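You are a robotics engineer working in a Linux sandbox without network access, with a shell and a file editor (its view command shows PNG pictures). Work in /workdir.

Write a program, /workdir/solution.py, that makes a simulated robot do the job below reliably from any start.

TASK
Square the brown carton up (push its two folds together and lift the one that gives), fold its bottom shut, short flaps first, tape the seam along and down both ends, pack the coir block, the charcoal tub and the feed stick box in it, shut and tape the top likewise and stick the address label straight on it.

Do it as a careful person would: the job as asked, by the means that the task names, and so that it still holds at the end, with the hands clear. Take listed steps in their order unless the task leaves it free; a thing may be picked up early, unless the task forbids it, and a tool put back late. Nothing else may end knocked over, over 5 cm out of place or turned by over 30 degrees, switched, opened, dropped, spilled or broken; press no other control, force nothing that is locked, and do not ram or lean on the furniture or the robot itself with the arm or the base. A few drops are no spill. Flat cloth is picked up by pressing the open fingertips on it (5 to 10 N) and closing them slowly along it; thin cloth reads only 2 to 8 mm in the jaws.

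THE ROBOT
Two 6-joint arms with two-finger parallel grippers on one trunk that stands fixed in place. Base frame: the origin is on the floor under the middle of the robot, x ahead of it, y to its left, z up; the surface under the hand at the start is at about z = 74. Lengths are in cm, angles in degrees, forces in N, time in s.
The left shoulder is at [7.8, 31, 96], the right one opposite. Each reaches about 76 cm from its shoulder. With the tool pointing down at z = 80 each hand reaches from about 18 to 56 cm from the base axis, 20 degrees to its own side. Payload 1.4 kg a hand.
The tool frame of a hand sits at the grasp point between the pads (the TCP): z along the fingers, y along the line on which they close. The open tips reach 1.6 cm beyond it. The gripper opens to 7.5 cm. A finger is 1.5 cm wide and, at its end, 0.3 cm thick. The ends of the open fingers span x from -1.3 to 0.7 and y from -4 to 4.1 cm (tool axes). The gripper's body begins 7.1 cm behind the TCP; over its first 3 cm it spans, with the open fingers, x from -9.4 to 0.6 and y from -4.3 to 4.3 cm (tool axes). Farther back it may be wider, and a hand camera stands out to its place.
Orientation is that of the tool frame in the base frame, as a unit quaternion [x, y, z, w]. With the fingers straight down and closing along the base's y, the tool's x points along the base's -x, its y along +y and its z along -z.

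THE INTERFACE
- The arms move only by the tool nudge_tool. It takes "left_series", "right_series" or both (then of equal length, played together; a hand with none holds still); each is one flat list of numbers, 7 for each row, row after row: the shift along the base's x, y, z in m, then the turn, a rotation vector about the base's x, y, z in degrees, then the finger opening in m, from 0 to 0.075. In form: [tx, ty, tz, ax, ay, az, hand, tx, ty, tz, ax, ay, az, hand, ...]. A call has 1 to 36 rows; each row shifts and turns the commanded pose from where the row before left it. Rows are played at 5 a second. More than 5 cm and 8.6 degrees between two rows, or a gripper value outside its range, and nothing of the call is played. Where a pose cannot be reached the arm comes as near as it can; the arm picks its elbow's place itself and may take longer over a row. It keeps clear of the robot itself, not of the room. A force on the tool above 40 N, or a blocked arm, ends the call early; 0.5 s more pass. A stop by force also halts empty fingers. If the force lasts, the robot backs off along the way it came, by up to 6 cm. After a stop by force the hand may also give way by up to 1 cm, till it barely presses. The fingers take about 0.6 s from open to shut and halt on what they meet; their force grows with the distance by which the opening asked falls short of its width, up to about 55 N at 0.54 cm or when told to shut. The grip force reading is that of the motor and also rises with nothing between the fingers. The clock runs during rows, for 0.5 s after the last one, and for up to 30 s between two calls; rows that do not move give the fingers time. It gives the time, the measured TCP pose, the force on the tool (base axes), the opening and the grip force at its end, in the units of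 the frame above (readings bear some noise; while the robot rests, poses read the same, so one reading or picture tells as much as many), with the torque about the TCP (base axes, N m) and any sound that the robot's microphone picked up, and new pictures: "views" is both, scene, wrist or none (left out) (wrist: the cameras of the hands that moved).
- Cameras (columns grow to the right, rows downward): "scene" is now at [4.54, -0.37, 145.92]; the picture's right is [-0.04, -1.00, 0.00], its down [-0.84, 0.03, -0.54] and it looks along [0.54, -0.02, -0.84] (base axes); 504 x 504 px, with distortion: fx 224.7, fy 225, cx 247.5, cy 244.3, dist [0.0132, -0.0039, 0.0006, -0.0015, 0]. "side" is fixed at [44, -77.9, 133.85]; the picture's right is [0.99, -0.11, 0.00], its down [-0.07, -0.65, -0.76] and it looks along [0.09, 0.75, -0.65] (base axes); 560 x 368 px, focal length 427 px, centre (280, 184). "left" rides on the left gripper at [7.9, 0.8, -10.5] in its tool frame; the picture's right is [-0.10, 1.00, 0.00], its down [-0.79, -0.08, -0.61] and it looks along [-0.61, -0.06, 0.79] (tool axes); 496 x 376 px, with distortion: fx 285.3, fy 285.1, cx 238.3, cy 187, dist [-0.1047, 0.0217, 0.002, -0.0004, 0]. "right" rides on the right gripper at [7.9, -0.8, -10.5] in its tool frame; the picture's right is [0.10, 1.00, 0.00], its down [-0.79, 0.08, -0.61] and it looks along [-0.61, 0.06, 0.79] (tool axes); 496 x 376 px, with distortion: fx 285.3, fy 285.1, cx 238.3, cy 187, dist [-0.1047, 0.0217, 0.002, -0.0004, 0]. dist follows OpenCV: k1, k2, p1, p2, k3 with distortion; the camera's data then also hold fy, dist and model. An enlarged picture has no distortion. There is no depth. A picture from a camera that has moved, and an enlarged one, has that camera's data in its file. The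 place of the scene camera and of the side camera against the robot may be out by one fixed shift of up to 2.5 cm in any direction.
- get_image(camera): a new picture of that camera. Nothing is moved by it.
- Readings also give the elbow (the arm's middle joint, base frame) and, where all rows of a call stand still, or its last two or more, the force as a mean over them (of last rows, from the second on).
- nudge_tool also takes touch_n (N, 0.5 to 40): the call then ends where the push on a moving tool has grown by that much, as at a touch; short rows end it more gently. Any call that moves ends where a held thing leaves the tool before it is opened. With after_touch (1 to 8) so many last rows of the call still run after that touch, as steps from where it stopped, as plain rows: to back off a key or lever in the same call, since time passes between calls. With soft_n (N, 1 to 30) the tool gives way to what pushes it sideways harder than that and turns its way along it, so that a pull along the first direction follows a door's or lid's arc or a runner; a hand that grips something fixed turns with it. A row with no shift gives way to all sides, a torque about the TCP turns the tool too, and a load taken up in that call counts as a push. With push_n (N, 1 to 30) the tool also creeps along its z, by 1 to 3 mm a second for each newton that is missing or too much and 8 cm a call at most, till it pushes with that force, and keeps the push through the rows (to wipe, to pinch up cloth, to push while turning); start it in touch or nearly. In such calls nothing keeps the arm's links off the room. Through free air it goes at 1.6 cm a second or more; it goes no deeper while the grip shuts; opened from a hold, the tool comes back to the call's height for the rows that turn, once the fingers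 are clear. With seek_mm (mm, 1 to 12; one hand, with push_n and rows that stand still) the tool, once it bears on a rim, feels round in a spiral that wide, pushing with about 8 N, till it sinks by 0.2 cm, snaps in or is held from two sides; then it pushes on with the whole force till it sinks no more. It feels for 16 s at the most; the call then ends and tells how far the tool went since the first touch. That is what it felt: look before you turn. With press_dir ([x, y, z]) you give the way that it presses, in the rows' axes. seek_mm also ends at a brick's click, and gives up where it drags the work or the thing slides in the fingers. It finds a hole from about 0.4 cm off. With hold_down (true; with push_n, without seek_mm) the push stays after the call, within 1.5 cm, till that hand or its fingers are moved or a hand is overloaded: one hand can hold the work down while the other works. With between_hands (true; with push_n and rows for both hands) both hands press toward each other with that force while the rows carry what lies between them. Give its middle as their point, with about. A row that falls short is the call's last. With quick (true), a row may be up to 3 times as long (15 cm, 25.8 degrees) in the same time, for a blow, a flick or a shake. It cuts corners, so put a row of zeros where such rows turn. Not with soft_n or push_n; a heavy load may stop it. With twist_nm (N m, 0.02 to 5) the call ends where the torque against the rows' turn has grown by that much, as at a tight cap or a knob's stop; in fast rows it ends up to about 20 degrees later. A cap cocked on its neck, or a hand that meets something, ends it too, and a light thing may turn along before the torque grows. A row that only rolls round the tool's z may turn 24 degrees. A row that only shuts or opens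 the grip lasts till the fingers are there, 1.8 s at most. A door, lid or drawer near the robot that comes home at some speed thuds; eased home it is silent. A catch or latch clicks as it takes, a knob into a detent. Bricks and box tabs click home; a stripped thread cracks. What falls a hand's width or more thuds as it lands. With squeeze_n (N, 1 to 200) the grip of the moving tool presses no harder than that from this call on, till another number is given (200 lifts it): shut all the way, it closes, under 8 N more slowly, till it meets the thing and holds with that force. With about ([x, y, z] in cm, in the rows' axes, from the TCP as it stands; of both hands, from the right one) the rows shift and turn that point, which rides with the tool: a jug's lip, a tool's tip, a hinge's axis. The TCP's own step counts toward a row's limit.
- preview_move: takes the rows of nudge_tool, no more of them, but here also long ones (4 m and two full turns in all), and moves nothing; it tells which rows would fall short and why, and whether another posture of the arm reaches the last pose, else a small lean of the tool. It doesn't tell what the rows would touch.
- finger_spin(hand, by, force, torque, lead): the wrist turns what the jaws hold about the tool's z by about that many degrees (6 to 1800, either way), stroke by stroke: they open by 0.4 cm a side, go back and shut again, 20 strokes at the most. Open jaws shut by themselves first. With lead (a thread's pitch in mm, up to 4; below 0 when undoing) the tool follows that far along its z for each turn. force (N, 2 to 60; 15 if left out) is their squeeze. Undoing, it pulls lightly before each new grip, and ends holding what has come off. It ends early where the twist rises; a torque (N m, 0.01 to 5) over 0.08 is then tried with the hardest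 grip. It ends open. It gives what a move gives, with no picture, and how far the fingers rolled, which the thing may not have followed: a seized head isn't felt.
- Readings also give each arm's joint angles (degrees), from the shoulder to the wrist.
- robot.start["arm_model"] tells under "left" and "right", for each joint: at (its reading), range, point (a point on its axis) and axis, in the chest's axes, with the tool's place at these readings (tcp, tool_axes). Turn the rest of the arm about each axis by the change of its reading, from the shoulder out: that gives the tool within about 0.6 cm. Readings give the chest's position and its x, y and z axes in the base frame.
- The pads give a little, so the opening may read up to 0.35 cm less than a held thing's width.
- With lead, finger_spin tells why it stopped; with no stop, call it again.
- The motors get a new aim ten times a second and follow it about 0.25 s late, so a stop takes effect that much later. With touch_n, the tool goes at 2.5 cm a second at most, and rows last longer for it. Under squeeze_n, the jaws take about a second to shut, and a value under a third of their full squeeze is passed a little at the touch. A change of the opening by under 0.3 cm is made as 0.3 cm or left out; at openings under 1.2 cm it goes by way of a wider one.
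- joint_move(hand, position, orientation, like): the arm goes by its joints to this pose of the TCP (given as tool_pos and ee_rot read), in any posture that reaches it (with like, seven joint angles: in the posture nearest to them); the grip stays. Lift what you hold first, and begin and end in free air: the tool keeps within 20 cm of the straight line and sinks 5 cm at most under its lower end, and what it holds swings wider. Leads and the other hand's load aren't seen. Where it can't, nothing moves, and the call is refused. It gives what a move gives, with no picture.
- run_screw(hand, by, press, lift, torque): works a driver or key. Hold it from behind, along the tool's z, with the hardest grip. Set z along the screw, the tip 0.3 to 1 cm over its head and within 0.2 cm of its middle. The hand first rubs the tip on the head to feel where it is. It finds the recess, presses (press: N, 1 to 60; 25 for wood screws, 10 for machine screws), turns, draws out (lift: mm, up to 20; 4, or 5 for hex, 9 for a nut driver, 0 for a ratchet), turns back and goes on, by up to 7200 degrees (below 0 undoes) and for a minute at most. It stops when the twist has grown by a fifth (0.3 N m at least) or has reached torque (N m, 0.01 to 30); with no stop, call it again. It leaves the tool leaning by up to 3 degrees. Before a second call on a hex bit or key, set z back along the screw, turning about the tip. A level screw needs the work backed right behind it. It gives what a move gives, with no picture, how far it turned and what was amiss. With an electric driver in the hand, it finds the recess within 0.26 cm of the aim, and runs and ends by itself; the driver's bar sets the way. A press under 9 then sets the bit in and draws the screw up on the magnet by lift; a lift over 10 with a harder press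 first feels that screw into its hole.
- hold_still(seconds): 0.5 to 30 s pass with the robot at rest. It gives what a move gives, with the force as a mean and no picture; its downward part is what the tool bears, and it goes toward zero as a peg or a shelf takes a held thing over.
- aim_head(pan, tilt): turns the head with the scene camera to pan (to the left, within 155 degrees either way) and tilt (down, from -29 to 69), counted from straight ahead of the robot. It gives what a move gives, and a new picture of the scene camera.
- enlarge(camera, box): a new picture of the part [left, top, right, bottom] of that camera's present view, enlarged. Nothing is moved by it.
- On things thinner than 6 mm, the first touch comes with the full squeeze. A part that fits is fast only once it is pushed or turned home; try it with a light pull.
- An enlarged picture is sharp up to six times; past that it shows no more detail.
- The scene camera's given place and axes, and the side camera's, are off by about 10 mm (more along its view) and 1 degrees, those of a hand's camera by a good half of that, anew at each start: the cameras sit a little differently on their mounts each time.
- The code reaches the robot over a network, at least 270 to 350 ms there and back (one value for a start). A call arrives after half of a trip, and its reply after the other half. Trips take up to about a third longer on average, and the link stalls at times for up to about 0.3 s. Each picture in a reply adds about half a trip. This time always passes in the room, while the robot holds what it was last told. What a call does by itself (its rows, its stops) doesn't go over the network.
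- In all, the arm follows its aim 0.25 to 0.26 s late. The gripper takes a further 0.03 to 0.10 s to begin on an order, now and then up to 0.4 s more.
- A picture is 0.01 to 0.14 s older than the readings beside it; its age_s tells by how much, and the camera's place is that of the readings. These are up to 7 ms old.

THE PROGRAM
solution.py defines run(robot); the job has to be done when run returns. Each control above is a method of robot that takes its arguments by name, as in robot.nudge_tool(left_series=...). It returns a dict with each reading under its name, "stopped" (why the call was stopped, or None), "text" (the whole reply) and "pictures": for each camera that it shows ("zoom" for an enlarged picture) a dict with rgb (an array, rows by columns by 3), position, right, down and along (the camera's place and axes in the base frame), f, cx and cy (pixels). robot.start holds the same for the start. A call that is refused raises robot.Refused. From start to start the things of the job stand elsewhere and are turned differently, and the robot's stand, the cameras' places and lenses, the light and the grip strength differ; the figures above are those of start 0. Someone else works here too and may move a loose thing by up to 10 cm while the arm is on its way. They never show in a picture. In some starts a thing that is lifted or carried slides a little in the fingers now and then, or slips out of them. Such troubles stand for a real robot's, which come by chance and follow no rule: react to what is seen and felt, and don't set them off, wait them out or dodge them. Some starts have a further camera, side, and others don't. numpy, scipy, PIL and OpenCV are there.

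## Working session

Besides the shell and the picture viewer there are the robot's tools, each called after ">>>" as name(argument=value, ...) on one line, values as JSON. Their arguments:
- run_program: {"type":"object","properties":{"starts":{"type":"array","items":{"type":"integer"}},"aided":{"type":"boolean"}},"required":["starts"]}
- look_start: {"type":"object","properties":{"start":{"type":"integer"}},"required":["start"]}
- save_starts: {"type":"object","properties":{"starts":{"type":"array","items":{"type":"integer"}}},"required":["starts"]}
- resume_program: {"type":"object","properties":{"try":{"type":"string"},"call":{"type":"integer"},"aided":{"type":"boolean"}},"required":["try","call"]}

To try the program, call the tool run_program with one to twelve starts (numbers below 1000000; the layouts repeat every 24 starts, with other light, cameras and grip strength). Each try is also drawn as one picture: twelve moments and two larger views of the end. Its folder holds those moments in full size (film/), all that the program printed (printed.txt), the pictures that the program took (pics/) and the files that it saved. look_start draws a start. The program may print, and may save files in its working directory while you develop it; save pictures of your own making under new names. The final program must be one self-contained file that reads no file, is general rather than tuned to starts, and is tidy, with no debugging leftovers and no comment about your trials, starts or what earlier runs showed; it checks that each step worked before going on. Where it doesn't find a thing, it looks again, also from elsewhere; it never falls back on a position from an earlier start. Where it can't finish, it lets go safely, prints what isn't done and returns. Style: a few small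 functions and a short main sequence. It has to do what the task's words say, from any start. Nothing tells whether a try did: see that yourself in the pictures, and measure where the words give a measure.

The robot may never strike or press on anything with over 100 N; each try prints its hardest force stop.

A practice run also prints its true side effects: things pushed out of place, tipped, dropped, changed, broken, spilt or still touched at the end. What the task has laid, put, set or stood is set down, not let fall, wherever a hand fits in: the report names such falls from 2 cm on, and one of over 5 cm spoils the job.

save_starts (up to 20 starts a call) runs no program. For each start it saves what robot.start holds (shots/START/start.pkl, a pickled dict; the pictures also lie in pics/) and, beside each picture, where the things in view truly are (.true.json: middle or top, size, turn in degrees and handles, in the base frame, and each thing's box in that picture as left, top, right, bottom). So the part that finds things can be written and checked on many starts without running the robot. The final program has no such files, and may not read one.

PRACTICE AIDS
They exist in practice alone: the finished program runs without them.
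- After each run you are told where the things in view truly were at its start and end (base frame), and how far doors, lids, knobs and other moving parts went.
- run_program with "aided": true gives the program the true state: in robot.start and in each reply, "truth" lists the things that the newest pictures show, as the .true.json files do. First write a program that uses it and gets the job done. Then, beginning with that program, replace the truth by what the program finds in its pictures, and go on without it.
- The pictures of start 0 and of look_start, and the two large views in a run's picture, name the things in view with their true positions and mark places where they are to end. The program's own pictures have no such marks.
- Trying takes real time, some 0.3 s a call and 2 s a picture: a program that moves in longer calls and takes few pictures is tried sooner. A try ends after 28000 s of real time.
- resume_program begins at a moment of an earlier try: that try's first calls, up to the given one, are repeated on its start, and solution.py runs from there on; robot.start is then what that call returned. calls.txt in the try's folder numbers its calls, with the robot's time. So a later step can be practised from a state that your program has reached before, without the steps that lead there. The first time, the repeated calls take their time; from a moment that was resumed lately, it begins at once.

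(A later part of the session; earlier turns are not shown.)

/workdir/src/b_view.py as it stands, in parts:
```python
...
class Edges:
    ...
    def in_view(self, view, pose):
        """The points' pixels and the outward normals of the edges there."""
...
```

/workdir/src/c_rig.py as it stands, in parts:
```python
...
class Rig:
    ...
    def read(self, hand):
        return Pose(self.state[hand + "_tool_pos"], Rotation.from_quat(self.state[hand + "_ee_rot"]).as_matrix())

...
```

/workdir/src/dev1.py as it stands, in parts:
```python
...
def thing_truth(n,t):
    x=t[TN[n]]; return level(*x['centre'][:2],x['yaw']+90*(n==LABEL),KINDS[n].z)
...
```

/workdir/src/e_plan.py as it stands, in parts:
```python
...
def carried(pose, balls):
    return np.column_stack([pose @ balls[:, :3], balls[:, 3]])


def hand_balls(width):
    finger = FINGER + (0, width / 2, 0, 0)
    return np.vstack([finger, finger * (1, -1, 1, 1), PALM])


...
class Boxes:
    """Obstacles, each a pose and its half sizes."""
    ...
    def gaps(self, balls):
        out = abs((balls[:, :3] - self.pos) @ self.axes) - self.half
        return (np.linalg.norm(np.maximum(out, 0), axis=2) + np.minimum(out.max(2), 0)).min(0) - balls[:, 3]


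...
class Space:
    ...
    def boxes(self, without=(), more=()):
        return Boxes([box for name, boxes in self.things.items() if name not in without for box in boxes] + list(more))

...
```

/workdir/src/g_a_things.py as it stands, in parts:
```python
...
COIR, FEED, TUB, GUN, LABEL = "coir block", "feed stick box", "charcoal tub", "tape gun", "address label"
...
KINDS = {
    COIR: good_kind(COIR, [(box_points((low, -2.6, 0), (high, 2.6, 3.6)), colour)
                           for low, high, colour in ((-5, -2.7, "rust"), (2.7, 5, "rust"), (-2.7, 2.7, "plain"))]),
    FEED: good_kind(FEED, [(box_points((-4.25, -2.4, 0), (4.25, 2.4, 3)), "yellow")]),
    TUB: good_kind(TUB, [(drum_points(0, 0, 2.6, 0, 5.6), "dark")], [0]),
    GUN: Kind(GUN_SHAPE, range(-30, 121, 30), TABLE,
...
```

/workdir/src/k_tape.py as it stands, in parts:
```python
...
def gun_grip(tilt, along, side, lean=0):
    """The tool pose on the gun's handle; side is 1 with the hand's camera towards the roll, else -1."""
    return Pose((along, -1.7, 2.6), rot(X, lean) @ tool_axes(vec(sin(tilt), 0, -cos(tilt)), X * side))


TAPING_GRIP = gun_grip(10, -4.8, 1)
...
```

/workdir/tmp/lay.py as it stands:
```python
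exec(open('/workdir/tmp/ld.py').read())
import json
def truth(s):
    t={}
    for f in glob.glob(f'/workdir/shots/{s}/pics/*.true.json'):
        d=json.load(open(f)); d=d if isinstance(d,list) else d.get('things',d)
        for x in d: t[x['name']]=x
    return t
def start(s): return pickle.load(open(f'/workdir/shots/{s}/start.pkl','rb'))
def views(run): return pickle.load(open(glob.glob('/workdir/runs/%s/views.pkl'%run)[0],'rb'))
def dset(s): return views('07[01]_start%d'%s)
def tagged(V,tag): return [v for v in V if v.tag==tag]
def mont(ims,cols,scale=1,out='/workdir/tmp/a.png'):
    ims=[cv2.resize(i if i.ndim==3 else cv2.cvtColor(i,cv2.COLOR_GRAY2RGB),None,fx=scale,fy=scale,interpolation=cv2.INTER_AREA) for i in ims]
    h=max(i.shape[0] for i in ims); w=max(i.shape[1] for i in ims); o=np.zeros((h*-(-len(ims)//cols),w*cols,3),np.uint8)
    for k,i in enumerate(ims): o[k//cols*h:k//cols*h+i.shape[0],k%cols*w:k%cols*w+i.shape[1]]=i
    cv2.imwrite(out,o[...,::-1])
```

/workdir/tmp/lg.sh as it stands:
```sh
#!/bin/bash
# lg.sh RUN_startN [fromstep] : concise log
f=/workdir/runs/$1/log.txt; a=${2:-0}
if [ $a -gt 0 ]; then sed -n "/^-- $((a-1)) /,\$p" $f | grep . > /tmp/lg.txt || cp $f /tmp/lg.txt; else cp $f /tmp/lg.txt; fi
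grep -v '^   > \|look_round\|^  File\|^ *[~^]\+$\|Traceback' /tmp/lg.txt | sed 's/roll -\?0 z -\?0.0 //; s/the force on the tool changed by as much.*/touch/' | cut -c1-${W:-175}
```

```bash
cd /workdir; cat src/dev1.py src/harness.py tmp/e.py; cat tmp/vv.py
```

```text
import time, sys as _sys
np.set_printoptions(precision=2, suppress=True, linewidth=200)
DRY=False; VIEWS=[]; TAG=['']; LOG=[]; TRACE=[]; JOB=[None]
def log(*a): s=' '.join(str(x) for x in a); LOG.append(s); TRACE.append(s)
def tdict(r): return {t['name']:t for t in r.get('truth') or []}
def flat_truth(T):
    b=T['brown carton back wall']; yaw=bearing(-np.array(b['axis'])); c=np.array(b['centre'])+15*heading(yaw+90); return level(c[0],c[1],yaw)
TN={COIR:COIR,FEED:FEED,TUB:TUB,GUN:'green tape gun',LABEL:LABEL}
def thing_truth(n,t):
    x=t[TN[n]]; return level(*x['centre'][:2],x['yaw']+90*(n==LABEL),KINDS[n].z)
def box(c,h): return np.array([np.array(c)+vec(a,b,0)*h for a in(-1,1) for b in(-1,1)])
def ortho(view,origin,ex,ey,x0,x1,y0,y1,k=30,grid=True):
    xs=np.arange(x0,x1,1/k); ys=np.arange(y1,y0,-1/k); P=origin+xs[None,:,None]*ex+ys[:,None,None]*ey
    px=view.pixels(P).astype(np.float32); im=cv2.remap(view.rgb,px[...,0],px[...,1],cv2.INTER_CUBIC).copy()
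    if grid:
        for x in range(int(np.ceil(x0)),int(x1)+1):
            for y in range(int(np.ceil(y0)),int(y1)+1): cv2.circle(im,(int((x-x0)*k),int((y1-y)*k)),2 if x%5==0 and y%5==0 else 1,(255,0,0) if x and y else (0,255,0),-1)
    return im
Pose.__repr__=lambda p:'P(%.1f,%.1f,%.1f;%.0f)'%(*p.pos,bearing(p.axes[:,0]))
def caller(skip=('_mv2','move','feel','pinch','let_go','set_grip','touch','travel','park','_dbg','<lambda>','clamp','roll','_roll2','_v2','zoom','look','_view')):
    f=_sys._getframe(2); via=''
    while f.f_code.co_name in skip: via=f.f_code.co_name[:4]+'.'; f=f.f_back
    return '%s:%d %s'%(f.f_code.co_name,f.f_lineno,via)
def fit_carton(t,prior):
    c=prior.changed(); obs={}
    for n,x in t.items():
        if n.startswith('brown carton') and 'now' in x:
            w=n.split()[2:]
            if w[1]=='wall':
                c.angle=180-x['now'] if w[0]=='back' else x['now']; obs[w[0]]=x['centre']
            else:
                k=(w[0],BOTTOM if w[1]=='bottom' else TOP); c.flaps[k]=x['now']; obs[k]=x['centre']
    if 'brown carton' in t: obs['front']=t['brown carton']['centre']
    c.err=9; c.obs=set(obs)
    if len(obs)<3: return c
    P=c.changed(pose=Pose()).panels(); a=np.array([P[k][0].pos for k in obs]); b=np.array(list(obs.values()))
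    R=Rotation.align_vectors(b-b.mean(0),a-a.mean(0))[0].as_matrix(); c.pose=Pose(b.mean(0)-R@a.mean(0),R); c.err=abs(c.pose@a-b).max(); return c
def cstr(c):
    return 'C%s roll %.0f z %.1f ang %.0f '%(c.stance().round(1),np.degrees(c.pose.axes[2,1]),c.corners()[:,2].min()-TABLE,c.angle)+' '.join('%s%s=%.0f'%(k[0][0],'bt'[k[1]>0],a) for k,a in sorted(c.flaps.items(),key=lambda i:i[0][::-1]) if abs(a)>1.5 and k in getattr(c,'obs',[k]))
_play=Rig._play
def _dbg(s,series,options):
    who=caller(); stop=_play(s,series,options); st=s.state; o='  #%d t%.0f %s'%(s.robot.n,st['t'],who)
    for h in series:
        p=s.pose(h); o+=' %s tip%s lag%s F%s w%.2f'%(h[0].upper(),(p@TIP).round(1),(p@TIP-s.aim(h)@TIP).round(1),s.force(h).round(0),s.width(h))
    o+=''.join(' ['+l[:60]+']' for l in st['text'].split('\n') if 'heard' in l)
    t=tdict(st)
    if t and getattr(JOB[0],'carton',None):
        c=fit_carton(t,JOB[0].carton)
        if c.err<9: o+='\n         '+cstr(c)
        for h,(n,g) in JOB[0].held.items():
            if TN.get(n) in t: o+=' | %s in hand %s'%(n[:4],((s.pose(h)@g.inverse()).inverse()@t[TN[n]]['centre']).round(1))
    TRACE.append(o)
    if (stop or 'out of reach' in st['text']) and 'touc' not in who:
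        log('  !! #%d %s'%(s.robot.n,who),[l[:170] for l in st['text'].split('\n') if 'reach' in l or l.startswith('stopped')])
    return stop
Rig._play=_dbg
def why(S,h,pose,boxes,width,other=None):
    q,m=S.rig.arms[h].joints(pose); b=S.balls(h,pose,width,q); g=boxes.gaps(b)
    return 'q%s m%.0f box%.1f@%d stand%.1f'%(q.round(0),m,g.min(),g.argmin(),S.stand.gaps(b[:-2]).min())+('' if other is None else ' other%.1f'%ball_gap(b,other))
_best=Space.best
def _fmt(o): return ' '.join(str((x[:,2].round(1),x[:,0].round(1)) if getattr(x,'shape',0)==(3,3) else _fmt(x) if isinstance(x,tuple) else round(float(x),2) if isinstance(x,(float,np.floating)) else x) for x in (o if isinstance(o,tuple) else [o]))
def _best2(options,rooms,what,*a,**k):
    options=list(options); t0=time.process_time()
    try:
        o=_best(options,rooms,what,*a,**k)
        log('   >',what,_fmt(o),'room %.1f'%min(rooms(o)),'%.0fs'%(time.process_time()-t0)); return o
    except Failed:
        R=sorted([(-min(r),i,r) for i in range(0,len(options),1+len(options)//400) for r in [list(rooms(options[i]))]])
        for _,i,r in R[:2]: log('   no',what,_fmt(options[i]),np.array(r))
        if not R: log('   no options',what)
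        raise
Space.best=staticmethod(_best2)
_v=Rig._view
def _v2(s,camera,reply,name):
    v=_v(s,camera,reply,name); v.truth=tdict(reply); v.tag=TAG[0]+' '+caller(); v.call=s.robot.n; job=JOB[0]
    v.prior=getattr(job,'carton',None); v.places=dict(job.places); v.held=dict(job.held); v.hands={h:s.pose(h) for h in SIDE}
    v.balls=np.vstack([job.space.balls(h,s.pose(h)) for h in SIDE]); VIEWS.append(v); return v
Rig._view=_v2
def sidezoom(rig,centre,half):
    r=rig.robot
    if 'side' not in r.start['pictures']: return {}
    v=View(r.start['pictures']['side']); p=v.pixels(centre); k=half*v.focal[0]/norm(centre-v.camera.pos); kx=k*560/368
    return tdict(r.enlarge(camera='side',box=[float(max(0,p[0]-kx)),float(max(0,p[1]-k)),float(min(560,p[0]+kx)),float(min(368,p[1]+k))]))
_put=Job.put
def _put2(job,n,pose):
    _put(job,n,pose); t=VIEWS[-1].truth if VIEWS else {}; who=caller(())
    if TN[n] in t and who.split(':')[0] in('locate','confirm','look_round'):
        T=thing_truth(n,t); log('    %s %s %s err %s %.0f'%(who,n[:6],pose,(pose.pos-T.pos)[:2].round(1),wrap(bearing(pose.axes[:,0])-bearing(T.axes[:,0]),180)*(n!=TUB)))
Job.put=_put2
_la=look_again
def look_again(job,view,kind,before):
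    p=_la(job,view,kind,before)
    if p is None or kind is FLAT: log('    again',before,p)
    return p
def true_carton(job,v):
    t=dict(v.truth)
    if t and len([n for n in t if n.startswith('brown carton')])<7: t.update(sidezoom(job.rig,job.carton.middle(),20))
    v.true=fit_carton(t,job.carton); return v.true
def cdiff(c,t):
    if t.err>1: return 'no truth'
    fl=[k for k in c.flaps if k in t.obs and abs(c.flaps[k]-t.flaps[k])>3]
    return 'err %s ang %+.0f '%((c.stance()-t.stance()).round(1),c.angle-t.angle)+' '.join('%s%s %.0f/%.0f'%(k[0][0],'bt'[k[1]>0],c.flaps[k],t.flaps[k]) for k in fl)
_cl=carton_likenesses; _LK=[]
def carton_likenesses(job,radius):
    _LK.append(_cl(job,radius)); return _LK[-1]
_see=see_carton
def see_carton(job,shut=None):
    _LK.clear()
    try: _see(job,shut)
    finally:
        if _LK:
            f=_LK[-1][1]; f.view.fit=job.carton
            log('    saw',cstr(job.carton),'q%.2f'%f.quality(job.carton),'SEARCHED'*(len(_LK)>3),cdiff(job.carton,true_carton(job,f.view)))
_cc=confirm_carton
def confirm_carton(job):
    try: _cc(job)
    except Failed:
        c=_LK[-1][0]; c.view.true=fit_carton(c.view.truth,job.carton); log('    confirm failed',cdiff(job.carton,c.view.true)); raise

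import pickle as _pk, traceback as _tb, types as _ty
class _Count:
    def __init__(s,robot,n,start): s._r=robot; s.n=n; s.start=start; s.Refused=robot.Refused
    def __getattr__(s,name):
        def call(**kw):
            s.n+=1; return getattr(s._r,name)(**kw)
        return call
def _reg():
    m=_ty.ModuleType('sol'); _sys.modules['sol']=m
    for k,v in list(globals().items()):
        if isinstance(v,type) and v.__module__ in(__name__,'builtins','sol') and k[0].isupper() and k!='Rotation':
            try: v.__module__='sol'; setattr(m,k,v)
            except TypeError: pass
def run(robot):
    _reg(); t0=time.time()
    if _RESUME:
        n,start,job=_pk.load(open(_RESUME,'rb')); r=_Count(robot,n,start); job.rig.robot=r; job.rig.state=robot.start if 'left_tool_pos' in robot.start else job.rig.state
    else:
        r=_Count(robot,0,robot.start); job=Job(r)
    if LABEL in job.places: _put(job,LABEL,job.places[LABEL])
    JOB[0]=job; end='ok'; k=-1
    globals()['print']=log
    try:
        for k in range(_FIRST,_LAST+1):
            what,step,*args=STEPS[k]; TAG[0]=str(k)
            if _ONCE: globals()[step.__name__](job,*args)
            elif not attempt(job,globals()[step.__name__],*args): raise Failed('gave up')
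            job.rig.robot=None; _pk.dump((r.n,r.start,job),open('ck_%d.pkl'%k,'wb')); job.rig.robot=r
            log('-- %d %s done, call %d, t %.0f, real %.0f'%(k,what,r.n,job.rig.state['t'],time.time()-t0))
        if 'extra' in globals(): extra(job)
    except Exception as e:
        end='FAILED %r'%e; log(_tb.format_exc()[-700:])
    del globals()['print']
    if not DRY: _pk.dump(VIEWS,open('views.pkl','wb'))
    open('log.txt','w').write('\n'.join(LOG)+'\n'); open('trace.txt','w').write('\n'.join(TRACE)+'\n')
    print('step',k,end,'troubles',sum(l.startswith('Trouble') for l in LOG),'real %.0f'%(time.time()-t0))

def dry_hooks(g):
    st={'n':0}
    def seen(job): st['n']+=1; return st['n']>1
    g.update(tape_is_seen=lambda *a:True,label_is_seen=seen,bear_down=lambda job,pose,a,f:job.rig.move({'left':job.press('left',pose,-Z*25)}),extra=lambda job:0)
_tis=tape_is_seen
def tape_is_seen(job,seam):
    r=_tis(job,seam); log('    tape seen',r); return r
_bd=bear_down
def bear_down(job,pose,asked,force):
    n=job.rig.robot.n; _bd(job,pose,asked,force); log('    bear',job.rig.robot.n-n,'calls',job.rig.force('left').round(0))
def extra(job):
    if _LAST<16: return
    seam=seam_frame(job.carton,TOP); S=job.space
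    for h,s in SIDE.items():
        tgt=seam@vec(0,11.3*s,-5); B=S.boxes(); O=S.other(h)
        opts=[(seam@vec(a,(11.3+d)*s,z),k) for a in(-8,0,8) for d in(14,20,25) for z in(8,14,20) for k in range(0,360,30)]
        P=lambda o: looking_pose(h,o[0],tgt,heading(o[1]))
        try:
            o=_best(opts,lambda o:[S.room(h,P(o),B,OPEN,O)],'look',lambda o:2-2*abs(unit(o[0]-tgt)@seam.axes[:,1]),3,2)
            S.travel(h,P(o),width=OPEN,rest=1); TAG[0]='end'; job.rig.look(h); job.park(h)
        except Failed as e: log('no look',e)

_roll=Strip.roll; _centre=Strip.centre
def _roll2(s,*p,**k):
    t=_roll(s,*p,**k); h=''.join(l for l in t.splitlines() if 'heard' in l); h=h.replace('heard:','').replace('rip','r').replace('snap','S').replace(' ','').replace(',','') or '.'
    s.txt=getattr(s,'txt','')+' '+h
    TRACE.append('      roll %s -> %s F%s %s'%(np.array(p[-1]).round(1),(s.aim.inverse()@(s.rig.pose('right')@(TAPING_GRIP.inverse()@ROLLER))).round(1),(s.rig.force('right')@s.seam.axes).round(0),h)); return t
def _centre2(s):
    a=s.aim.pos; _centre(s); d=(a-s.aim.pos)@s.seam.axes[:,0]; s.txt+=' [%+.1f]'%d if d else ' [?]'; TRACE.append('      centre %.2f'%d)
Strip.roll=_roll2; Strip.centre=_centre2
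_cut=Strip.cut
def _cut2(s):
    s.txt+=' |'; _cut(s); log('    strip',s.txt)
Strip.cut=_cut2
_mv=Rig.move
def _mv2(s,ways,*a,**k):
    jam=_sys._getframe(1).f_code.co_name=='push_flaps' and k.get('rest')==4 and _sys._getframe(1).f_locals['force']==0
    try: return _mv(s,ways,*a,**k)
    finally:
        if jam and not globals().get('DRY') and (s.state['stopped'] or max(norm(s.force(h)) for h in SIDE)>14):
            log('    JAM',[s.force(h).round(0) for h in SIDE]); t=TAG[0]; TAG[0]='jam'; s.zoom(around_point(JOB[0].carton.middle()+Z*5,14)); s.look('left'); s.look('right'); TAG[0]=t
Rig.move=_mv2
"""vv.py RUN_startN regex|calls... : montage of the views whose tag matches, with the model's hand balls"""
exec(open('/workdir/tmp/cfit.py').read().split("if __name__")[0])
import re
def show(v,balls=True,k=1):
    im=cv2.resize(v.rgb,None,fx=k,fy=k,interpolation=cv2.INTER_CUBIC)
    if balls and v.source=='scene':
        for h,p in v.hands.items():
            for b in v.balls:
                if b[3]<.6:
                    d=(v.camera.inverse()@b[:3])[2]; cv2.circle(im,tuple(int(x) for x in v.pixels(b[:3])*k),max(1,int(k*v.focal[0]*b[3]/d)),(0,255,255),1)
    cv2.putText(im,'%d %s'%(v.call,v.tag[:22]),(3,14),0,.5,(255,255,0),1); return im
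if __name__=='sol' and len(sys.argv)>2:
    ims=[]
    for a in sys.argv[1:]:
        if '_start' in a: V=views(a)
        elif a[0]=='+': continue
        else: ims+=[show(v) for v in V if (str(v.call)==a if a.isdigit() else re.search(a,v.tag+' '+v.source))]
    n=len(ims); print(n); mont(ims[:16],min(n,2 if n<5 else 3 if n<10 else 4),1.2 if n<5 else .85 if n<10 else .65)
```

```bash
cd /workdir; for s in 6 8 9 10 11 12 13 14 15 16 17 18; do echo == $s; grep "move the tape gun\|met something on its way to the tape\|gun was not\|missed the tape" runs/084_start$s/log.txt | cut -c1-120 | sed 's/Trouble: the hand//; s/> move the tape gun//' | tr '\n' ';'; echo; done; grep -h "confirm.*tape g\|locate.*tape g" runs/084_start14/log.txt | cut -c1-100
```

```text
== 6
    0 20 -5 -1 0 room 1.8 0s;
== 8
    0 20 -5 -1 0 room 1.8 0s;    0 10 -5 -1 0 room 1.0 0s;
== 9
    0 20 -5 -1 0 room 1.8 0s;    0 20 -5 -1 0 room 1.8 0s; met something on its way to the tape gun.;    0 20 -5 -1 0 room 1.8 0s; met something on its way to the tape gun.;    0 20 -5 -1 0 room 1.8 0s;
== 10
    0 20 -5 -1 0 room 1.8 0s;
== 11
    0 20 -5 -1 0 room 1.8 0s;    0 20 -5 -1 0 room 1.8 0s;
== 12
    0 20 -5 -1 0 room 1.8 0s;    0 20 -5 -1 0 room 1.8 0s;
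== 13
    0 20 -5 -1 0 room 1.8 0s;    0 20 -5 -1 0 room 1.8 0s;
== 14
    0 20 -5 -1 0 room 1.8 0s;    0 20 -5 -1 0 room 1.8 0s; met something on its way to the tape gun.;    0 20 -5 -1 0 room 1.8 0s; met something on its way to the tape gun.;    0 20 -5 -1 0 room 1.8 0s; met something on its way to the tape gun.;    0 20 -5 -1 0 room 1.8 0s;Trouble: the tape gun was not under the hand.;    0 20 -5 -1 0 room 1.8 0s;Trouble: the tape gun was not under the hand.;    0 20 -5 -1 0 room 1.8 0s;Trouble: the tape gun was not under the hand.;
== 15
    0 20 -5 -1 0 room 1.8 0s;    0 20 -5 -1 0 room 1.8 0s;    0 20 -5 -1 0 room 1.8 0s;
== 16
    0 20 -5 -1 0 room 1.8 0s;
== 17
    0 0 -5 -1 0 room 0.5 0s; met something on its way to the tape gun.;    0 0 -5 -1 0 room 0.5 0s; met something on its way to the tape gun.;    0 0 -5 -1 0 room 0.5 0s; met something on its way to the tape gun.;    0 0 -5 -1 0 room 0.5 0s;    0 10 -5 -1 0 room 0.5 0s; met something on its way to the tape gun.;    0 10 -5 -1 0 room 0.5 0s; met something on its way to the tape gun.;    0 10 -5 -1 0 room 0.5 0s;
== 18
    0 20 -5 -1 0 room 1.8 0s;    0 10 -5 1 -15 room 1.4 0s;    0 20 -5 -1 0 room 1.8 0s;
    locate:1104  tape g P(45.3,-51.9,74.0;7) err [-0.   0.1] -1
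    confirm:1138  tape g P(46.7,-52.1,74.0;7) err [ 1.4 -0.1] -1
    confirm:1138  tape g P(48.1,-51.9,74.0;7) err [2.3 0.1] -1
    locate:1104  tape g P(37.6,-62.7,74.0;33) err [-0.   0.3] -2
    locate:1104  tape g P(37.6,-62.8,74.0;35) err [-0.   0.2] -0
    confirm:1138  tape g P(38.3,-63.3,74.0;35) err [ 0.7 -0.3] 0
    confirm:1138  tape g P(38.2,-63.5,74.0;35) err [ 0.6 -0.5] -0
    locate:1104  tape g P(37.5,-63.3,74.0;33) err [0.2 0.2] 0
    confirm:1138  tape g P(38.0,-64.0,74.0;33) err [ 0.7 -0.5] 0
    confirm:1138  tape g P(37.9,-64.0,74.0;33) err [ 0.6 -0.5] 0
    locate:1104  tape g P(37.5,-63.4,74.0;31) err [0.1 0.4] -2
    locate:1104  tape g P(37.5,-63.4,74.0;33) err [0.1 0.4] 0
    confirm:1138  tape g P(38.1,-64.2,74.0;33) err [ 0.7 -0.4] -0
    confirm:1138  tape g P(37.9,-64.2,74.0;34) err [ 0.5 -0.4] 1
    locate:1104  tape g P(37.2,-63.4,74.0;33) err [-0.1  0.6] -1
    locate:1104  tape g P(37.2,-63.7,74.0;32) err [-0.1  0.3] -2
    confirm:1138  tape g P(37.9,-64.6,74.0;33) err [ 0.6 -0.6] -1
    confirm:1138  tape g P(37.8,-64.4,74.0;34) err [ 0.5 -0.4] 0
    locate:1104  tape g P(37.7,-63.8,74.0;33) err [-0.1  0.4] -1
    locate:1104  tape g P(37.7,-64.0,74.0;34) err [-0.1  0.2] 0
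    confirm:1138  tape g P(39.8,-63.8,74.0;33) err [2.  0.4] -1
    locate:1104  tape g P(38.0,-63.7,74.0;34) err [-0.   0.3] -0
    confirm:1138  tape g P(40.1,-63.6,74.0;32) err [2.1 0.4] -2
    locate:1104  tape g P(38.1,-63.4,74.0;32) err [-0.1  0.4] -1
    confirm:1138  tape g P(40.3,-63.4,74.0;32) err [2.1 0.4] -1
    locate:1104  tape g P(38.4,-63.1,74.0;32) err [-0.1  0.5] -1
    confirm:1138  tape g P(40.5,-63.2,74.0;32) err [2.  0.4] -1
    locate:1104  tape g P(39.3,-62.8,74.0;32) err [0.  0.2] -0
    confirm:1138  tape g P(41.2,-62.6,74.0;31) err [1.9 0.4] -1
    locate:1104  tape g P(40.2,-62.1,74.0;32) err [-0.   0.3] 1
    confirm:1138  tape g P(42.1,-61.9,74.0;31) err [1.9 0.5] -0
```

```bash
cd /workdir; cat > tmp/g2.py <<'E'
exec(open('/workdir/tmp/lay.py').read())
ims=[]
for run,calls in(('084_start14',(648,)),('084_start9',(517,)),('084_start17',(44,780))):
  for v in views(run):
    if v.call in calls:
        im=v.rgb.copy(); T=thing_truth(GUN,v.truth)
        for pose,col in((T,(0,255,255)),):
            at,n=KINDS[GUN].rim.in_view(v,pose)
            for p in at: cv2.circle(im,tuple(int(x) for x in p),1,col,-1)
        ims.append(im); print(run,v.call,v.tag,v.source)
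mont(ims,2,1.2)
E
cat tmp/ld.py; python tmp/g2.py
```

```text
import glob,sys,types,pickle
__name__='sol'
exec(''.join(open(f).read() for f in sorted(glob.glob('/workdir/src/[a-y]_*.py'))+['/workdir/src/dev1.py']))
m=types.ModuleType('sol'); m.__dict__.update(globals()); sys.modules['sol']=m
def ck(run,name): return pickle.load(open(glob.glob('/workdir/runs/%s*/ck_%s.pkl'%(run,name))[0],'rb'))[2]
084_start14 648 14 pick_up:1146 look. right
084_start9 517 14 pick_up:1146 look. right
084_start17 44 1 pick_up:1146 look. right
084_start17 780 14 pick_up:1146 look. right
```

View /workdir/tmp/a.png

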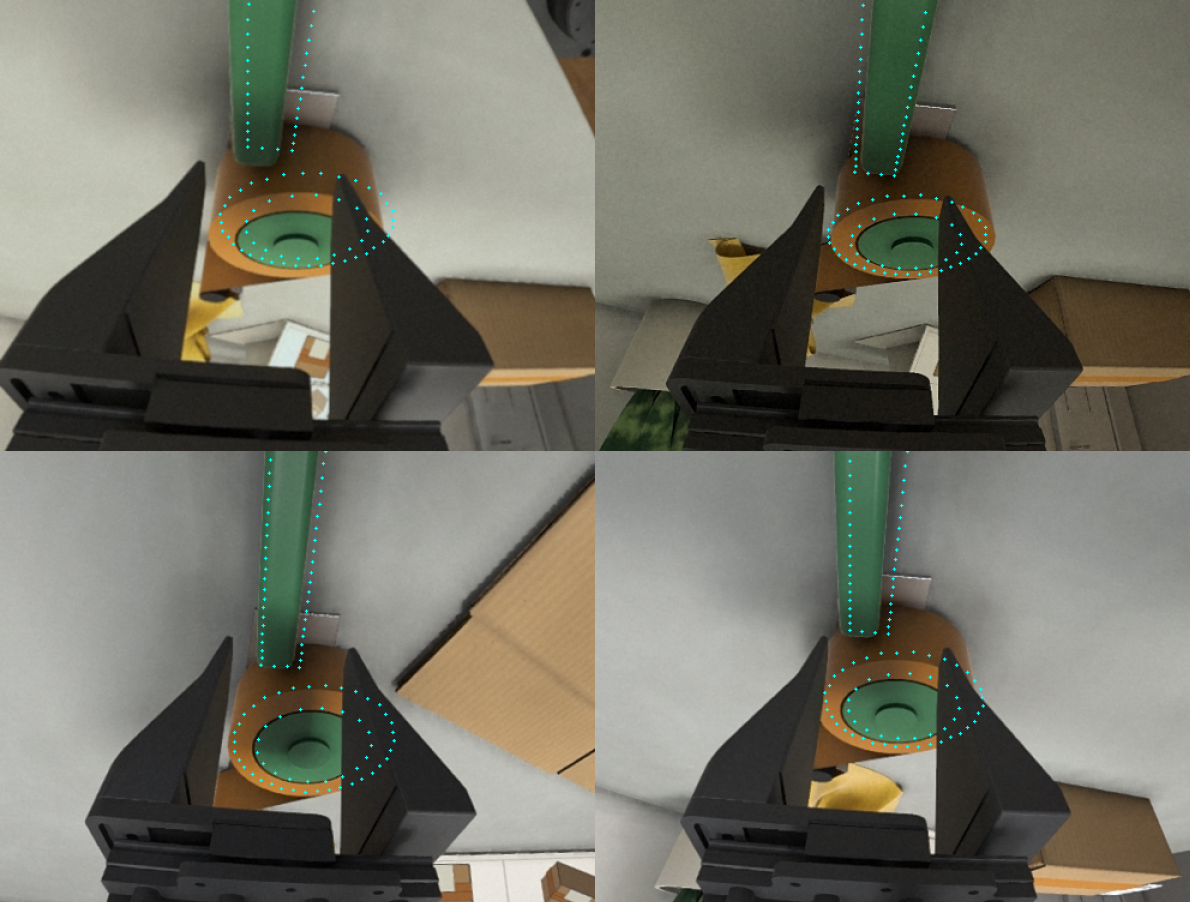

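```bash
cd /workdir; cat > tmp/g3.py <<'E'
exec(open('/workdir/tmp/lay.py').read())
roll=Boxes(KINDS[GUN].boxes[:4])
for side in(-1,1):
  for along in(-5,-6.5,-8):
    print(side,along,[ (t,round(roll.gaps(carried(gun_grip(t,along,side),hand_balls(5))).min(),1)) for t in range(-10,51,10)])
print(roll.gaps(carried(TAPING_GRIP,hand_balls(5))).min())
E
python tmp/g3.py; grep -h "move the tape gun" runs/08[234]_*/log.txt | cut -c23-45 | sort | uniq -c
```

```text
-1 -5 [(-10, np.float64(-1.4)), (0, np.float64(-0.5)), (10, np.float64(0.3)), (20, np.float64(0.8)), (30, np.float64(1.4)), (40, np.float64(2.0)), (50, np.float64(2.4))]
-1 -6.5 [(-10, np.float64(-1.1)), (0, np.float64(-0.4)), (10, np.float64(0.7)), (20, np.float64(1.7)), (30, np.float64(2.7)), (40, np.float64(3.5)), (50, np.float64(3.9))]
-1 -8 [(-10, np.float64(-0.7)), (0, np.float64(0.9)), (10, np.float64(1.9)), (20, np.float64(2.9)), (30, np.float64(4.0)), (40, np.float64(5.0)), (50, np.float64(5.4))]
1 -5 [(-10, np.float64(2.5)), (0, np.float64(3.0)), (10, np.float64(2.8)), (20, np.float64(2.6)), (30, np.float64(2.5)), (40, np.float64(2.3)), (50, np.float64(2.2))]
1 -6.5 [(-10, np.float64(3.9)), (0, np.float64(4.5)), (10, np.float64(4.3)), (20, np.float64(4.1)), (30, np.float64(4.0)), (40, np.float64(3.8)), (50, np.float64(3.7))]
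1 -8 [(-10, np.float64(5.0)), (0, np.float64(6.0)), (10, np.float64(5.8)), (20, np.float64(5.6)), (30, np.float64(5.5)), (40, np.float64(5.3)), (50, np.float64(5.2))]
2.6472020259641424
      4  0 0 -5 -1 0 room 0.5 0
      1  0 1 room 1.6 0s
     11  0 1 room 1.8 0s
      3  0 10 -5 -1 0 room 0.5 
      1  0 10 -5 -1 0 room 1.0 
      1  0 10 -5 1 -15 room 1.4
     26  0 20 -5 -1 0 room 1.8 
      1  1 0 room 0.6 0s
      2 n 0 0 [ 0.32 -1.78  1.3
      1 n 0 0 [ 0.33 -1.78  1.3
      1 n 0 0 [ 0.35 -1.75  1.3
      1 n 0 0 [ 0.35 -1.76  1.3
      2 n 1 0 [ 0.32 -1.78  1.3
      1 n 1 0 [ 0.33 -1.78  1.3
      1 n 1 0 [ 0.35 -1.75  1.3
      1 n 1 0 [ 0.35 -1.76  1.3
      5 to move the tape gun.
```

```bash
cd /workdir; W=200 tmp/lg.sh 084_start16 4 | head -60; W=200 tmp/lg.sh 084_start10 13 | head -40
```

```text
-- 3 stand it bottom up done, call 115, t 408, real 825
    saw C[ 47.9 -25.4  30.1  90. ] ang 84 bb=-4 lb=3 rb=3 q0.84  err [ 0.1 -0.8  0.  -0.1] ang -0 
    saw C[ 48.2 -25.4  30.8  90. ] ang 83 bb=-3 lb=3 rb=22 q0.91  err [ 0.3 -0.8 -0.2  0.1] ang -0 
   no push a flap in (array([ 0.6,  0.5, -0.7]), array([-0.8,  0.2, -0.6])) [-0.54 -0.34  0.08  1.88  2.5   2.22]
   no push a flap in (array([ 0.6,  0.6, -0.5]), array([-0.5,  0.8,  0.4])) [-0.9  -0.73 -0.61 -0.42  1.38  1.47]
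Trouble: found no way to push a flap in.
    saw C[ 48.  -25.4  31.3  90. ] ang 83 bb=-4 lb=3 rb=22 q0.92  err [ 0.1 -0.8  0.3  0.1] ang -1 
Trouble: the right hand did not get hold of the flap.
    saw C[ 46.5 -23.1  19.   90. ] ang 85 bb=-3 lb=4 rb=22 q0.94  err [ 0.3 -0.9  0.3 -0. ] ang -1 
Trouble: the right hand did not get hold of the flap.
    saw C[ 46.4 -23.1  18.8  90. ] ang 85 bb=-3 lb=4 rb=22 q0.94  err [ 0.2 -0.8  0.1 -0. ] ang -1 
Trouble: the right hand did not get hold of the flap.
    saw C[ 46.5 -23.1  18.8  90. ] ang 85 bb=-3 lb=4 rb=22 q0.94  err [ 0.2 -0.9  0.1 -0. ] ang -1 
Trouble: the right hand did not get hold of the flap.
    saw C[ 46.5 -23.1  18.8  90. ] ang 86 bb=-3 lb=4 rb=22 q0.93  err [ 0.3 -0.9  0.  -0. ] ang -1 
Trouble: the right hand did not get hold of the flap.
    elif not attempt(job,globals()[step.__name__],*args): raise Failed('gave up')
sol.Failed: gave up
-- 12 fold the top's long flaps done, call 430, t 1500, real 2674
    locate:1104  tape g P(38.0,-63.2,74.0;35) err [-0.1  0.1] -0
    confirm:1138  tape g P(38.0,-63.7,74.0;35) err [-0.1 -0.4] -0
    confirm:1138  tape g P(38.1,-63.8,74.0;34) err [-0.  -0.5] -1
    bear 1 calls [-5.  5. 28.]
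    saw C[ 43.3 -25.   24.2 270. ] ang 88 bb=90 fb=90 lb=90 rb=90 bt=90 ft=90 lt=91 rt=81 q0.91  err [ 0.1 -0.   0.  -0. ] ang -2 rt 81/90
   no hold the carton (array([ 0.2, -0.6, -0.8]), array([-0.8, -0.5,  0.2])) 2 [-0.13  0.  ]
   no hold the carton (array([ 0.2, -0.8, -0.5]), array([1. , 0.1, 0.2])) 2 [-0.19  0.  ]
Trouble: found no way to hold the carton.
    saw C[ 43.3 -25.   24.3 270. ] ang 89 bb=90 fb=90 lb=90 rb=90 bt=90 ft=86 lt=91 rt=81 q0.93  err [ 0.1  0.   0.2 -0.1] ang -1 rt 81/91
    locate:1104  tape g P(37.8,-63.3,74.0;33) err [-0.2  0.2] -1
    confirm:1138  tape g P(38.0,-63.9,74.0;34) err [-0.  -0.4] -0
    confirm:1138  tape g P(38.0,-63.9,74.0;34) err [ 0.  -0.4] 0
    bear 1 calls [-6.  6. 29.]
    saw C[ 43.3 -25.   24.  270. ] ang 90 bb=90 fb=90 lb=90 rb=90 bt=90 ft=90 lt=91 rt=81 q0.93  err [ 0.1 -0.  -0.2 -0. ] ang -0 rt 81/90
   no hold the carton (array([ 0.2, -0.4, -0.9]), array([ 0.6,  0.8, -0.2])) 7 [-0.01  0.  ]
   no hold the carton (array([-0.1, -0.9, -0.3]), array([-0.8,  0.2, -0.5])) 7 [-0.03  9.  ]
Trouble: found no way to hold the carton.
    saw C[ 43.8 -25.6  24.3 270. ] ang 89 bb=90 fb=90 lb=90 rb=90 bt=91 ft=93 lt=91 rt=81 q0.93  err [ 0.1  0.   0.5 -0.1] ang -0 rt 81/90
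    locate:1104  tape g P(37.9,-63.7,74.0;35) err [-0.1  0.1] 1
    confirm:1138  tape g P(37.9,-64.2,74.0;34) err [-0.1 -0.4] 0
    confirm:1138  tape g P(38.0,-64.3,74.0;34) err [-0.  -0.5] 0
    bear 1 calls [-9.  8. 30.]
    saw C[ 43.8 -25.6  23.8 270. ] ang 89 bb=90 fb=90 lb=90 rb=90 bt=90 ft=90 lt=91 rt=81 q0.93  err [ 0.1  0.  -0.2 -0. ] ang -1 rt 81/90
   no hold the carton (array([ 0.2, -0.7, -0.7]), array([-0.9,  0.1, -0.4])) 2 [-0.03  0.  ]
   no hold the carton (array([-0.2, -0.7, -0.7]), array([ 0.5,  0.5, -0.7])) 7 [-0.03  0.  ]
Trouble: found no way to hold the carton.
    saw C[ 44.2 -26.5  23.7 270. ] ang 89 bb=90 fb=90 lb=90 rb=90 bt=90 ft=90 lt=91 rt=81 q0.92  err [ 0.1 -0.1  0.  -0.1] ang -1 rt 81/90
    locate:1104  tape g P(38.2,-64.2,74.0;35) err [-0.1 -0. ] -0
    confirm:1138  tape g P(38.2,-64.6,74.0;34) err [-0.1 -0.4] -1
    confirm:1138  tape g P(38.3,-64.6,74.0;35) err [-0.  -0.4] -0
    bear 1 calls [-8.  8. 32.]
    saw C[ 44.1 -26.3  23.6 270. ] ang 90 bb=90 fb=90 lb=90 rb=90 bt=90 ft=90 lt=91 rt=81 q0.92  err [ 0.1  0.  -0.3 -0. ] ang -0 rt 81/90
   no hold the carton (array([ 0. , -0.9, -0.5]), array([-0.3,  0.5, -0.8])) 2 [-0.  0.]
   no hold the carton (array([ 0.2, -0.6, -0.8]), array([ 0.8,  0.5, -0.2])) 2 [-0.18  0.  ]
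Trouble: found no way to hold the carton.
    saw C[ 44.3 -26.7  23.2 270. ] ang 90 bb=90 fb=90 lb=90 rb=90 bt=90 ft=90 lt=91 rt=81 q0.93  err [ 0.1 -0.1 -0.2 -0.1] ang +0 rt 81/90
    locate:1104  tape g P(38.0,-64.3,74.0;35) err [-0.2  0.2] -0
    confirm:1138  tape g P(38.1,-65.0,74.0;35) err [-0.1 -0.5] 0
    confirm:1138  tape g P(38.1,-65.0,74.0;36) err [-0.1 -0.5] 1
```

```bash
cd /workdir; cat src/i_turn.py; W=150 tmp/lg.sh 084_start16 2 | head -30; grep -n "   > fold a flap\|> push a flap" runs/084_start16/log.txt
```

```text
# ---------------------------------------------------------------- turning the carton over

def flap_grip(carton, flap, depth, along, skew, side):
    """The tool pose that pinches a flap at this depth from its crease, coming in its plane at a skew."""
    return carton.flap(*flap) @ Pose((depth, along, CARD / 2), tool_axes(-heading(skew), side * heading(skew + 90)))


def lying_place(job, place):
    return vec(max(49, job.edge + 15.5), place[1] + 3, 25)


def working_place(job):
    """Where the carton is to stand (x, y, yaw): with its seam in the gun's reach and room round it."""
    things, square = job.space.boxes(["carton", "table"]), Carton(Pose(), 90)

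    def rooms(place):
        yield things.gaps(square.moved(*place, 90).balls()).min()
        yield things.gaps(square.moved(*lying_place(job, place), 180).balls()).min() + 3
    places = product(np.arange(max(42.5, job.edge + 13), 50.6, 1.5), range(-25, -14, 2), [30])
    return vec(*job.space.best(places, rooms, "make room for the carton",
                               lambda place: norm(np.subtract(place[:2], (43, -21))) / 3, 8, -1))


def packing_place(job):
    """The working place, or one further right if that leaves too little room to take the goods."""
    goods = Boxes([box for name in SIZES for box in job.space.things[name]])
    gap = goods.gaps(Carton(Pose(), 90).moved(*job.place, 270).balls()).min()
    return job.place - Y * (7.5 - gap) * (gap < 4)


def stand_up(job, goal):
    """Raises the lying carton by its upper long flap until it stands on its top at goal (x, y, yaw)."""
    rig, space, carton, flap = job.rig, job.space, job.carton, ("back", BOTTOM)
    start = carton.stance()
    far = ((carton.corners() - carton.middle()) @ heading(start[2])).max()

    def pivoted(tip, lift, bend):
        middle = vec(*goal[:2], 0) + heading(goal[2]) * (7.8 * sin(tip) - far * cos(tip) - 7.8)
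        return vec(*middle[:2], goal[2], tip, lift, bend)
    path = [carton.moved(*state[:5]).changed(flaps={flap: state[5]}) for state in (
        *np.linspace(vec(*start, 0, -25), pivoted(62, 0.7, -12), 8),
        pivoted(70, 0.3, -13), pivoted(80, 0, -13), pivoted(90, 0.1, -14), pivoted(90, 0, -4))]
    keys = [(path[k], job.around(path[k])) for k in (11, 0, 4, 7)]
    grip = lambda state, o: flap_grip(state, flap, 5.6, *o[1:])
    entry = lambda o: Pose(grip(carton, o).pos, grip(path[0], o).axes)
    before = lambda o: drawn_back(entry(o), 3) + carton.flap(*flap).axes[:, 0] * 4
    after = lambda o: drawn_back(grip(path[-1], o), 3) + Z * 4

    def rooms(o):
        yield space.room(o[0], before(o), space.boxes(), 5)
        yield space.room(o[0], after(o), keys[0][1], 3)
        for state, boxes in keys:
            yield space.room(o[0], grip(state, o), boxes, 0.3, touch=(grip(state, o).pos, 7))
    options = product(SIDE, range(-8, 9, 4), range(-70, 71, 10), (1, -1))
    choice = space.best(options, rooms, "stand the carton up", lambda o: abs(o[1]) / 10 + abs(o[2]) / 100)
    hand = choice[0]
    job.park(other_hand(hand))
    space.travel(hand, before(choice), width=5)
    rig.move({hand: entry(choice)}, speed=1.5, rest=1)
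    confirm_carton(job)
    rig.move({hand: grip(path[0], choice)}, speed=0.5, grip=SHUT)
    job.pinch(hand)
    rig.move({hand: [grip(state, choice) for state in path[1:8]]}, speed=1.5)
    rig.move({hand: [grip(state, choice) for state in path[8:]]}, speed=0.8, rest=2)
    rig.set_grip(hand, 3)
    rig.move({hand: after(choice)}, speed=1.5)
    job.expect(path[-1])


def walk(job, states, hinge, most_roll):
    """Two fingertips take the carton by its end walls like a hinge and lead it through sixteen states."""
    rig, space, force = job.rig, job.space, 12 if job.taped else 5
    path = [job.carton.moved(*state) for state in states]
    keys = [(k, job.around(path[k])) for k in (0, 15, 7, 4, 11)]

    def pose(hand, axes, k, gap=0):
        state, rolled = path[k], min(states[k][3] - states[0][3], most_roll)
        out = state.pose.axes[:, 1] * SIDE[hand]
        point = state.pose @ hinge + out * (LENGTH / 2 + CARD + gap)
        return touching(point, rot(Z, states[k][2]) @ rot(Y, rolled) @ axes, out)
    turns = {}
    for hand, side in SIDE.items():
        rooms = lambda axes: (space.room(hand, pose(hand, axes, k, gap), boxes, SHUT,
                                         touch=(pose(hand, axes, k) @ TIP, 6)) for gap in (0, 2.5) for k, boxes in keys)
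        turns[hand] = space.best(tips_first(tool_turns(75, 15, -Y * side), Y * side), rooms, "clamp the carton",
                                 lambda axes: 2 + 2 * side * axes[1, 2], least=-0.1)

    def clamp(steps, force, gap=0, **options):
        rig.move({hand: [job.press(hand, pose(hand, turns[hand], k, gap), -path[k].pose.axes[:, 1] * side * force)
                         for k in steps] for hand, side in SIDE.items()}, **options)
    for hand in SIDE:
        space.travel(hand, pose(hand, turns[hand], 0, 2.5), width=SHUT)
    confirm_carton(job)
    clamp([0], 0, speed=0.8)
    clamp([0], force, speed=0.6, rest=1)
    clamp(range(1, 11), force, speed=2.5)
    clamp(range(11, 16), min(force, 8), speed=1.2, rest=1)
    clamp([15], 0, speed=0.6)
    clamp([15], 0, 2.5, speed=1)
    job.expect(path[-1])


def tip_over(job, goal):
    """Walks the carton over its far edge to goal (x, y, yaw)."""
    carton, start = job.carton, job.carton.stance()
    rest = 90 * round(start[3] / 90)
    hinge, balance = {90: (vec(-3.2, 0, 3.8), 37), 180: (vec(3.3, 0, 5.9), 42)}[rest]
    far, high = ((carton.corners() - carton.middle()) @ heading(start[2])).max(), carton.middle()[2] - TABLE

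    def pivoted(tip, short=0.0):
        middle = vec(*goal[:2], 0) + heading(goal[2]) * (high * sin(tip) - far * cos(tip) - high - short)
        return vec(*middle[:2], goal[2], rest + tip, np.interp(tip - balance, (-5, 0, 12), (1.2, 1.2, 0)))
    walk(job, [*np.linspace(vec(*start, 0), pivoted(balance - 4, 3), 8), pivoted(balance, 1.5),
               *(pivoted(tip) for tip in np.linspace(balance + 6, 90, 7))], hinge, balance)


def shift_to(job, goal):
    """Slides the standing carton to goal (x, y, yaw), unless it is near enough."""
    start = job.carton.stance()
    if norm(start[:2] - goal[:2]) > 3.5 or abs(start[2] - goal[2]) > 10:
        walk(job, np.linspace(vec(*start, 0), vec(*goal, start[3], 0), 16), vec(-1, 0, 7.8), 0)
        see_carton(job)


def turn_to(job, tip):
    """Turns the carton on until it is tipped by this much: 90 is bottom up, 270 upright."""
    for attempt in range(5):
        now = 90 * round(job.carton.stance()[3] / 90)
        if now == tip:
            return
        if not 0 <= now < tip:
            break
        if now == 0:
            square_up(job)
            job.place = working_place(job)
            stand_up(job, job.place)
        else:
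            tip_over(job, lying_place(job, job.place) if now == 90 else packing_place(job))
        see_carton(job)
    raise Failed("the carton does not stand the right way up")
-- 1 lay the tape gun ready done, call 53, t 196, real 453
    again P(49.5,-17.1,74.0;11) P(49.9,-17.5,74.0;10)
    again P(51.5,-22.6,74.0;-6) P(51.0,-22.2,74.0;-6)
    again P(51.5,-22.6,74.0;-6) P(50.9,-22.2,74.0;-6)
    saw C[ 51.9 -29.2  -7.7   0. ] ang 27  q0.87  err [ 0.7 -1.  -0.2  0.2] ang -3 
    saw C[ 53.  -28.6  -6.8   0. ] ang 88  q0.84  err [ 0.4 -0.8 -0.6  0.1] ang +0 
-- 2 square the carton up done, call 102, t 369, real 754
    saw C[ 47.6 -25.1  29.7  90. ] ang 84 bb=-4 rb=2 q0.86  err [ 0.2 -0.8 -0.3  0.1] ang -1 
-- 3 stand it bottom up done, call 115, t 408, real 825
    saw C[ 47.9 -25.4  30.1  90. ] ang 84 bb=-4 lb=3 rb=3 q0.84  err [ 0.1 -0.8  0.  -0.1] ang -0 
    saw C[ 48.2 -25.4  30.8  90. ] ang 83 bb=-3 lb=3 rb=22 q0.91  err [ 0.3 -0.8 -0.2  0.1] ang -0 
   no push a flap in (array([ 0.6,  0.5, -0.7]), array([-0.8,  0.2, -0.6])) [-0.54 -0.34  0.08  1.88  2.5   2.22]
   no push a flap in (array([ 0.6,  0.6, -0.5]), array([-0.5,  0.8,  0.4])) [-0.9  -0.73 -0.61 -0.42  1.38  1.47]
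Trouble: found no way to push a flap in.
    saw C[ 48.  -25.4  31.3  90. ] ang 83 bb=-4 lb=3 rb=22 q0.92  err [ 0.1 -0.8  0.3  0.1] ang -1 
Trouble: the right hand did not get hold of the flap.
    saw C[ 46.5 -23.1  19.   90. ] ang 85 bb=-3 lb=4 rb=22 q0.94  err [ 0.3 -0.9  0.3 -0. ] ang -1 
Trouble: the right hand did not get hold of the flap.
    saw C[ 46.4 -23.1  18.8  90. ] ang 85 bb=-3 lb=4 rb=22 q0.94  err [ 0.2 -0.8  0.1 -0. ] ang -1 
Trouble: the right hand did not get hold of the flap.
    saw C[ 46.5 -23.1  18.8  90. ] ang 85 bb=-3 lb=4 rb=22 q0.94  err [ 0.2 -0.9  0.1 -0. ] ang -1 
Trouble: the right hand did not get hold of the flap.
    saw C[ 46.5 -23.1  18.8  90. ] ang 86 bb=-3 lb=4 rb=22 q0.93  err [ 0.3 -0.9  0.  -0. ] ang -1 
Trouble: the right hand did not get hold of the flap.
    elif not attempt(job,globals()[step.__name__],*args): raise Failed('gave up')
sol.Failed: gave up
33:   > fold a flap right 45 0 -20 -1 room 1.6 0s
35:   > fold a flap right 45 2 20 1 room 1.4 0s
37:   > push a flap in (array([ 0.6, -0.5, -0.7]), array([-0.7,  0.1, -0.7])) room 1.4 0s
42:   > fold a flap right 45 0 -20 -1 room 1.6 0s
45:   > fold a flap right 45 0 -20 -1 room 1.4 0s
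48:   > fold a flap right 45 0 -20 -1 room 1.4 0s
51:   > fold a flap right 45 0 -20 -1 room 1.4 0s
54:   > fold a flap right 45 0 -20 -1 room 1.4 0s
```

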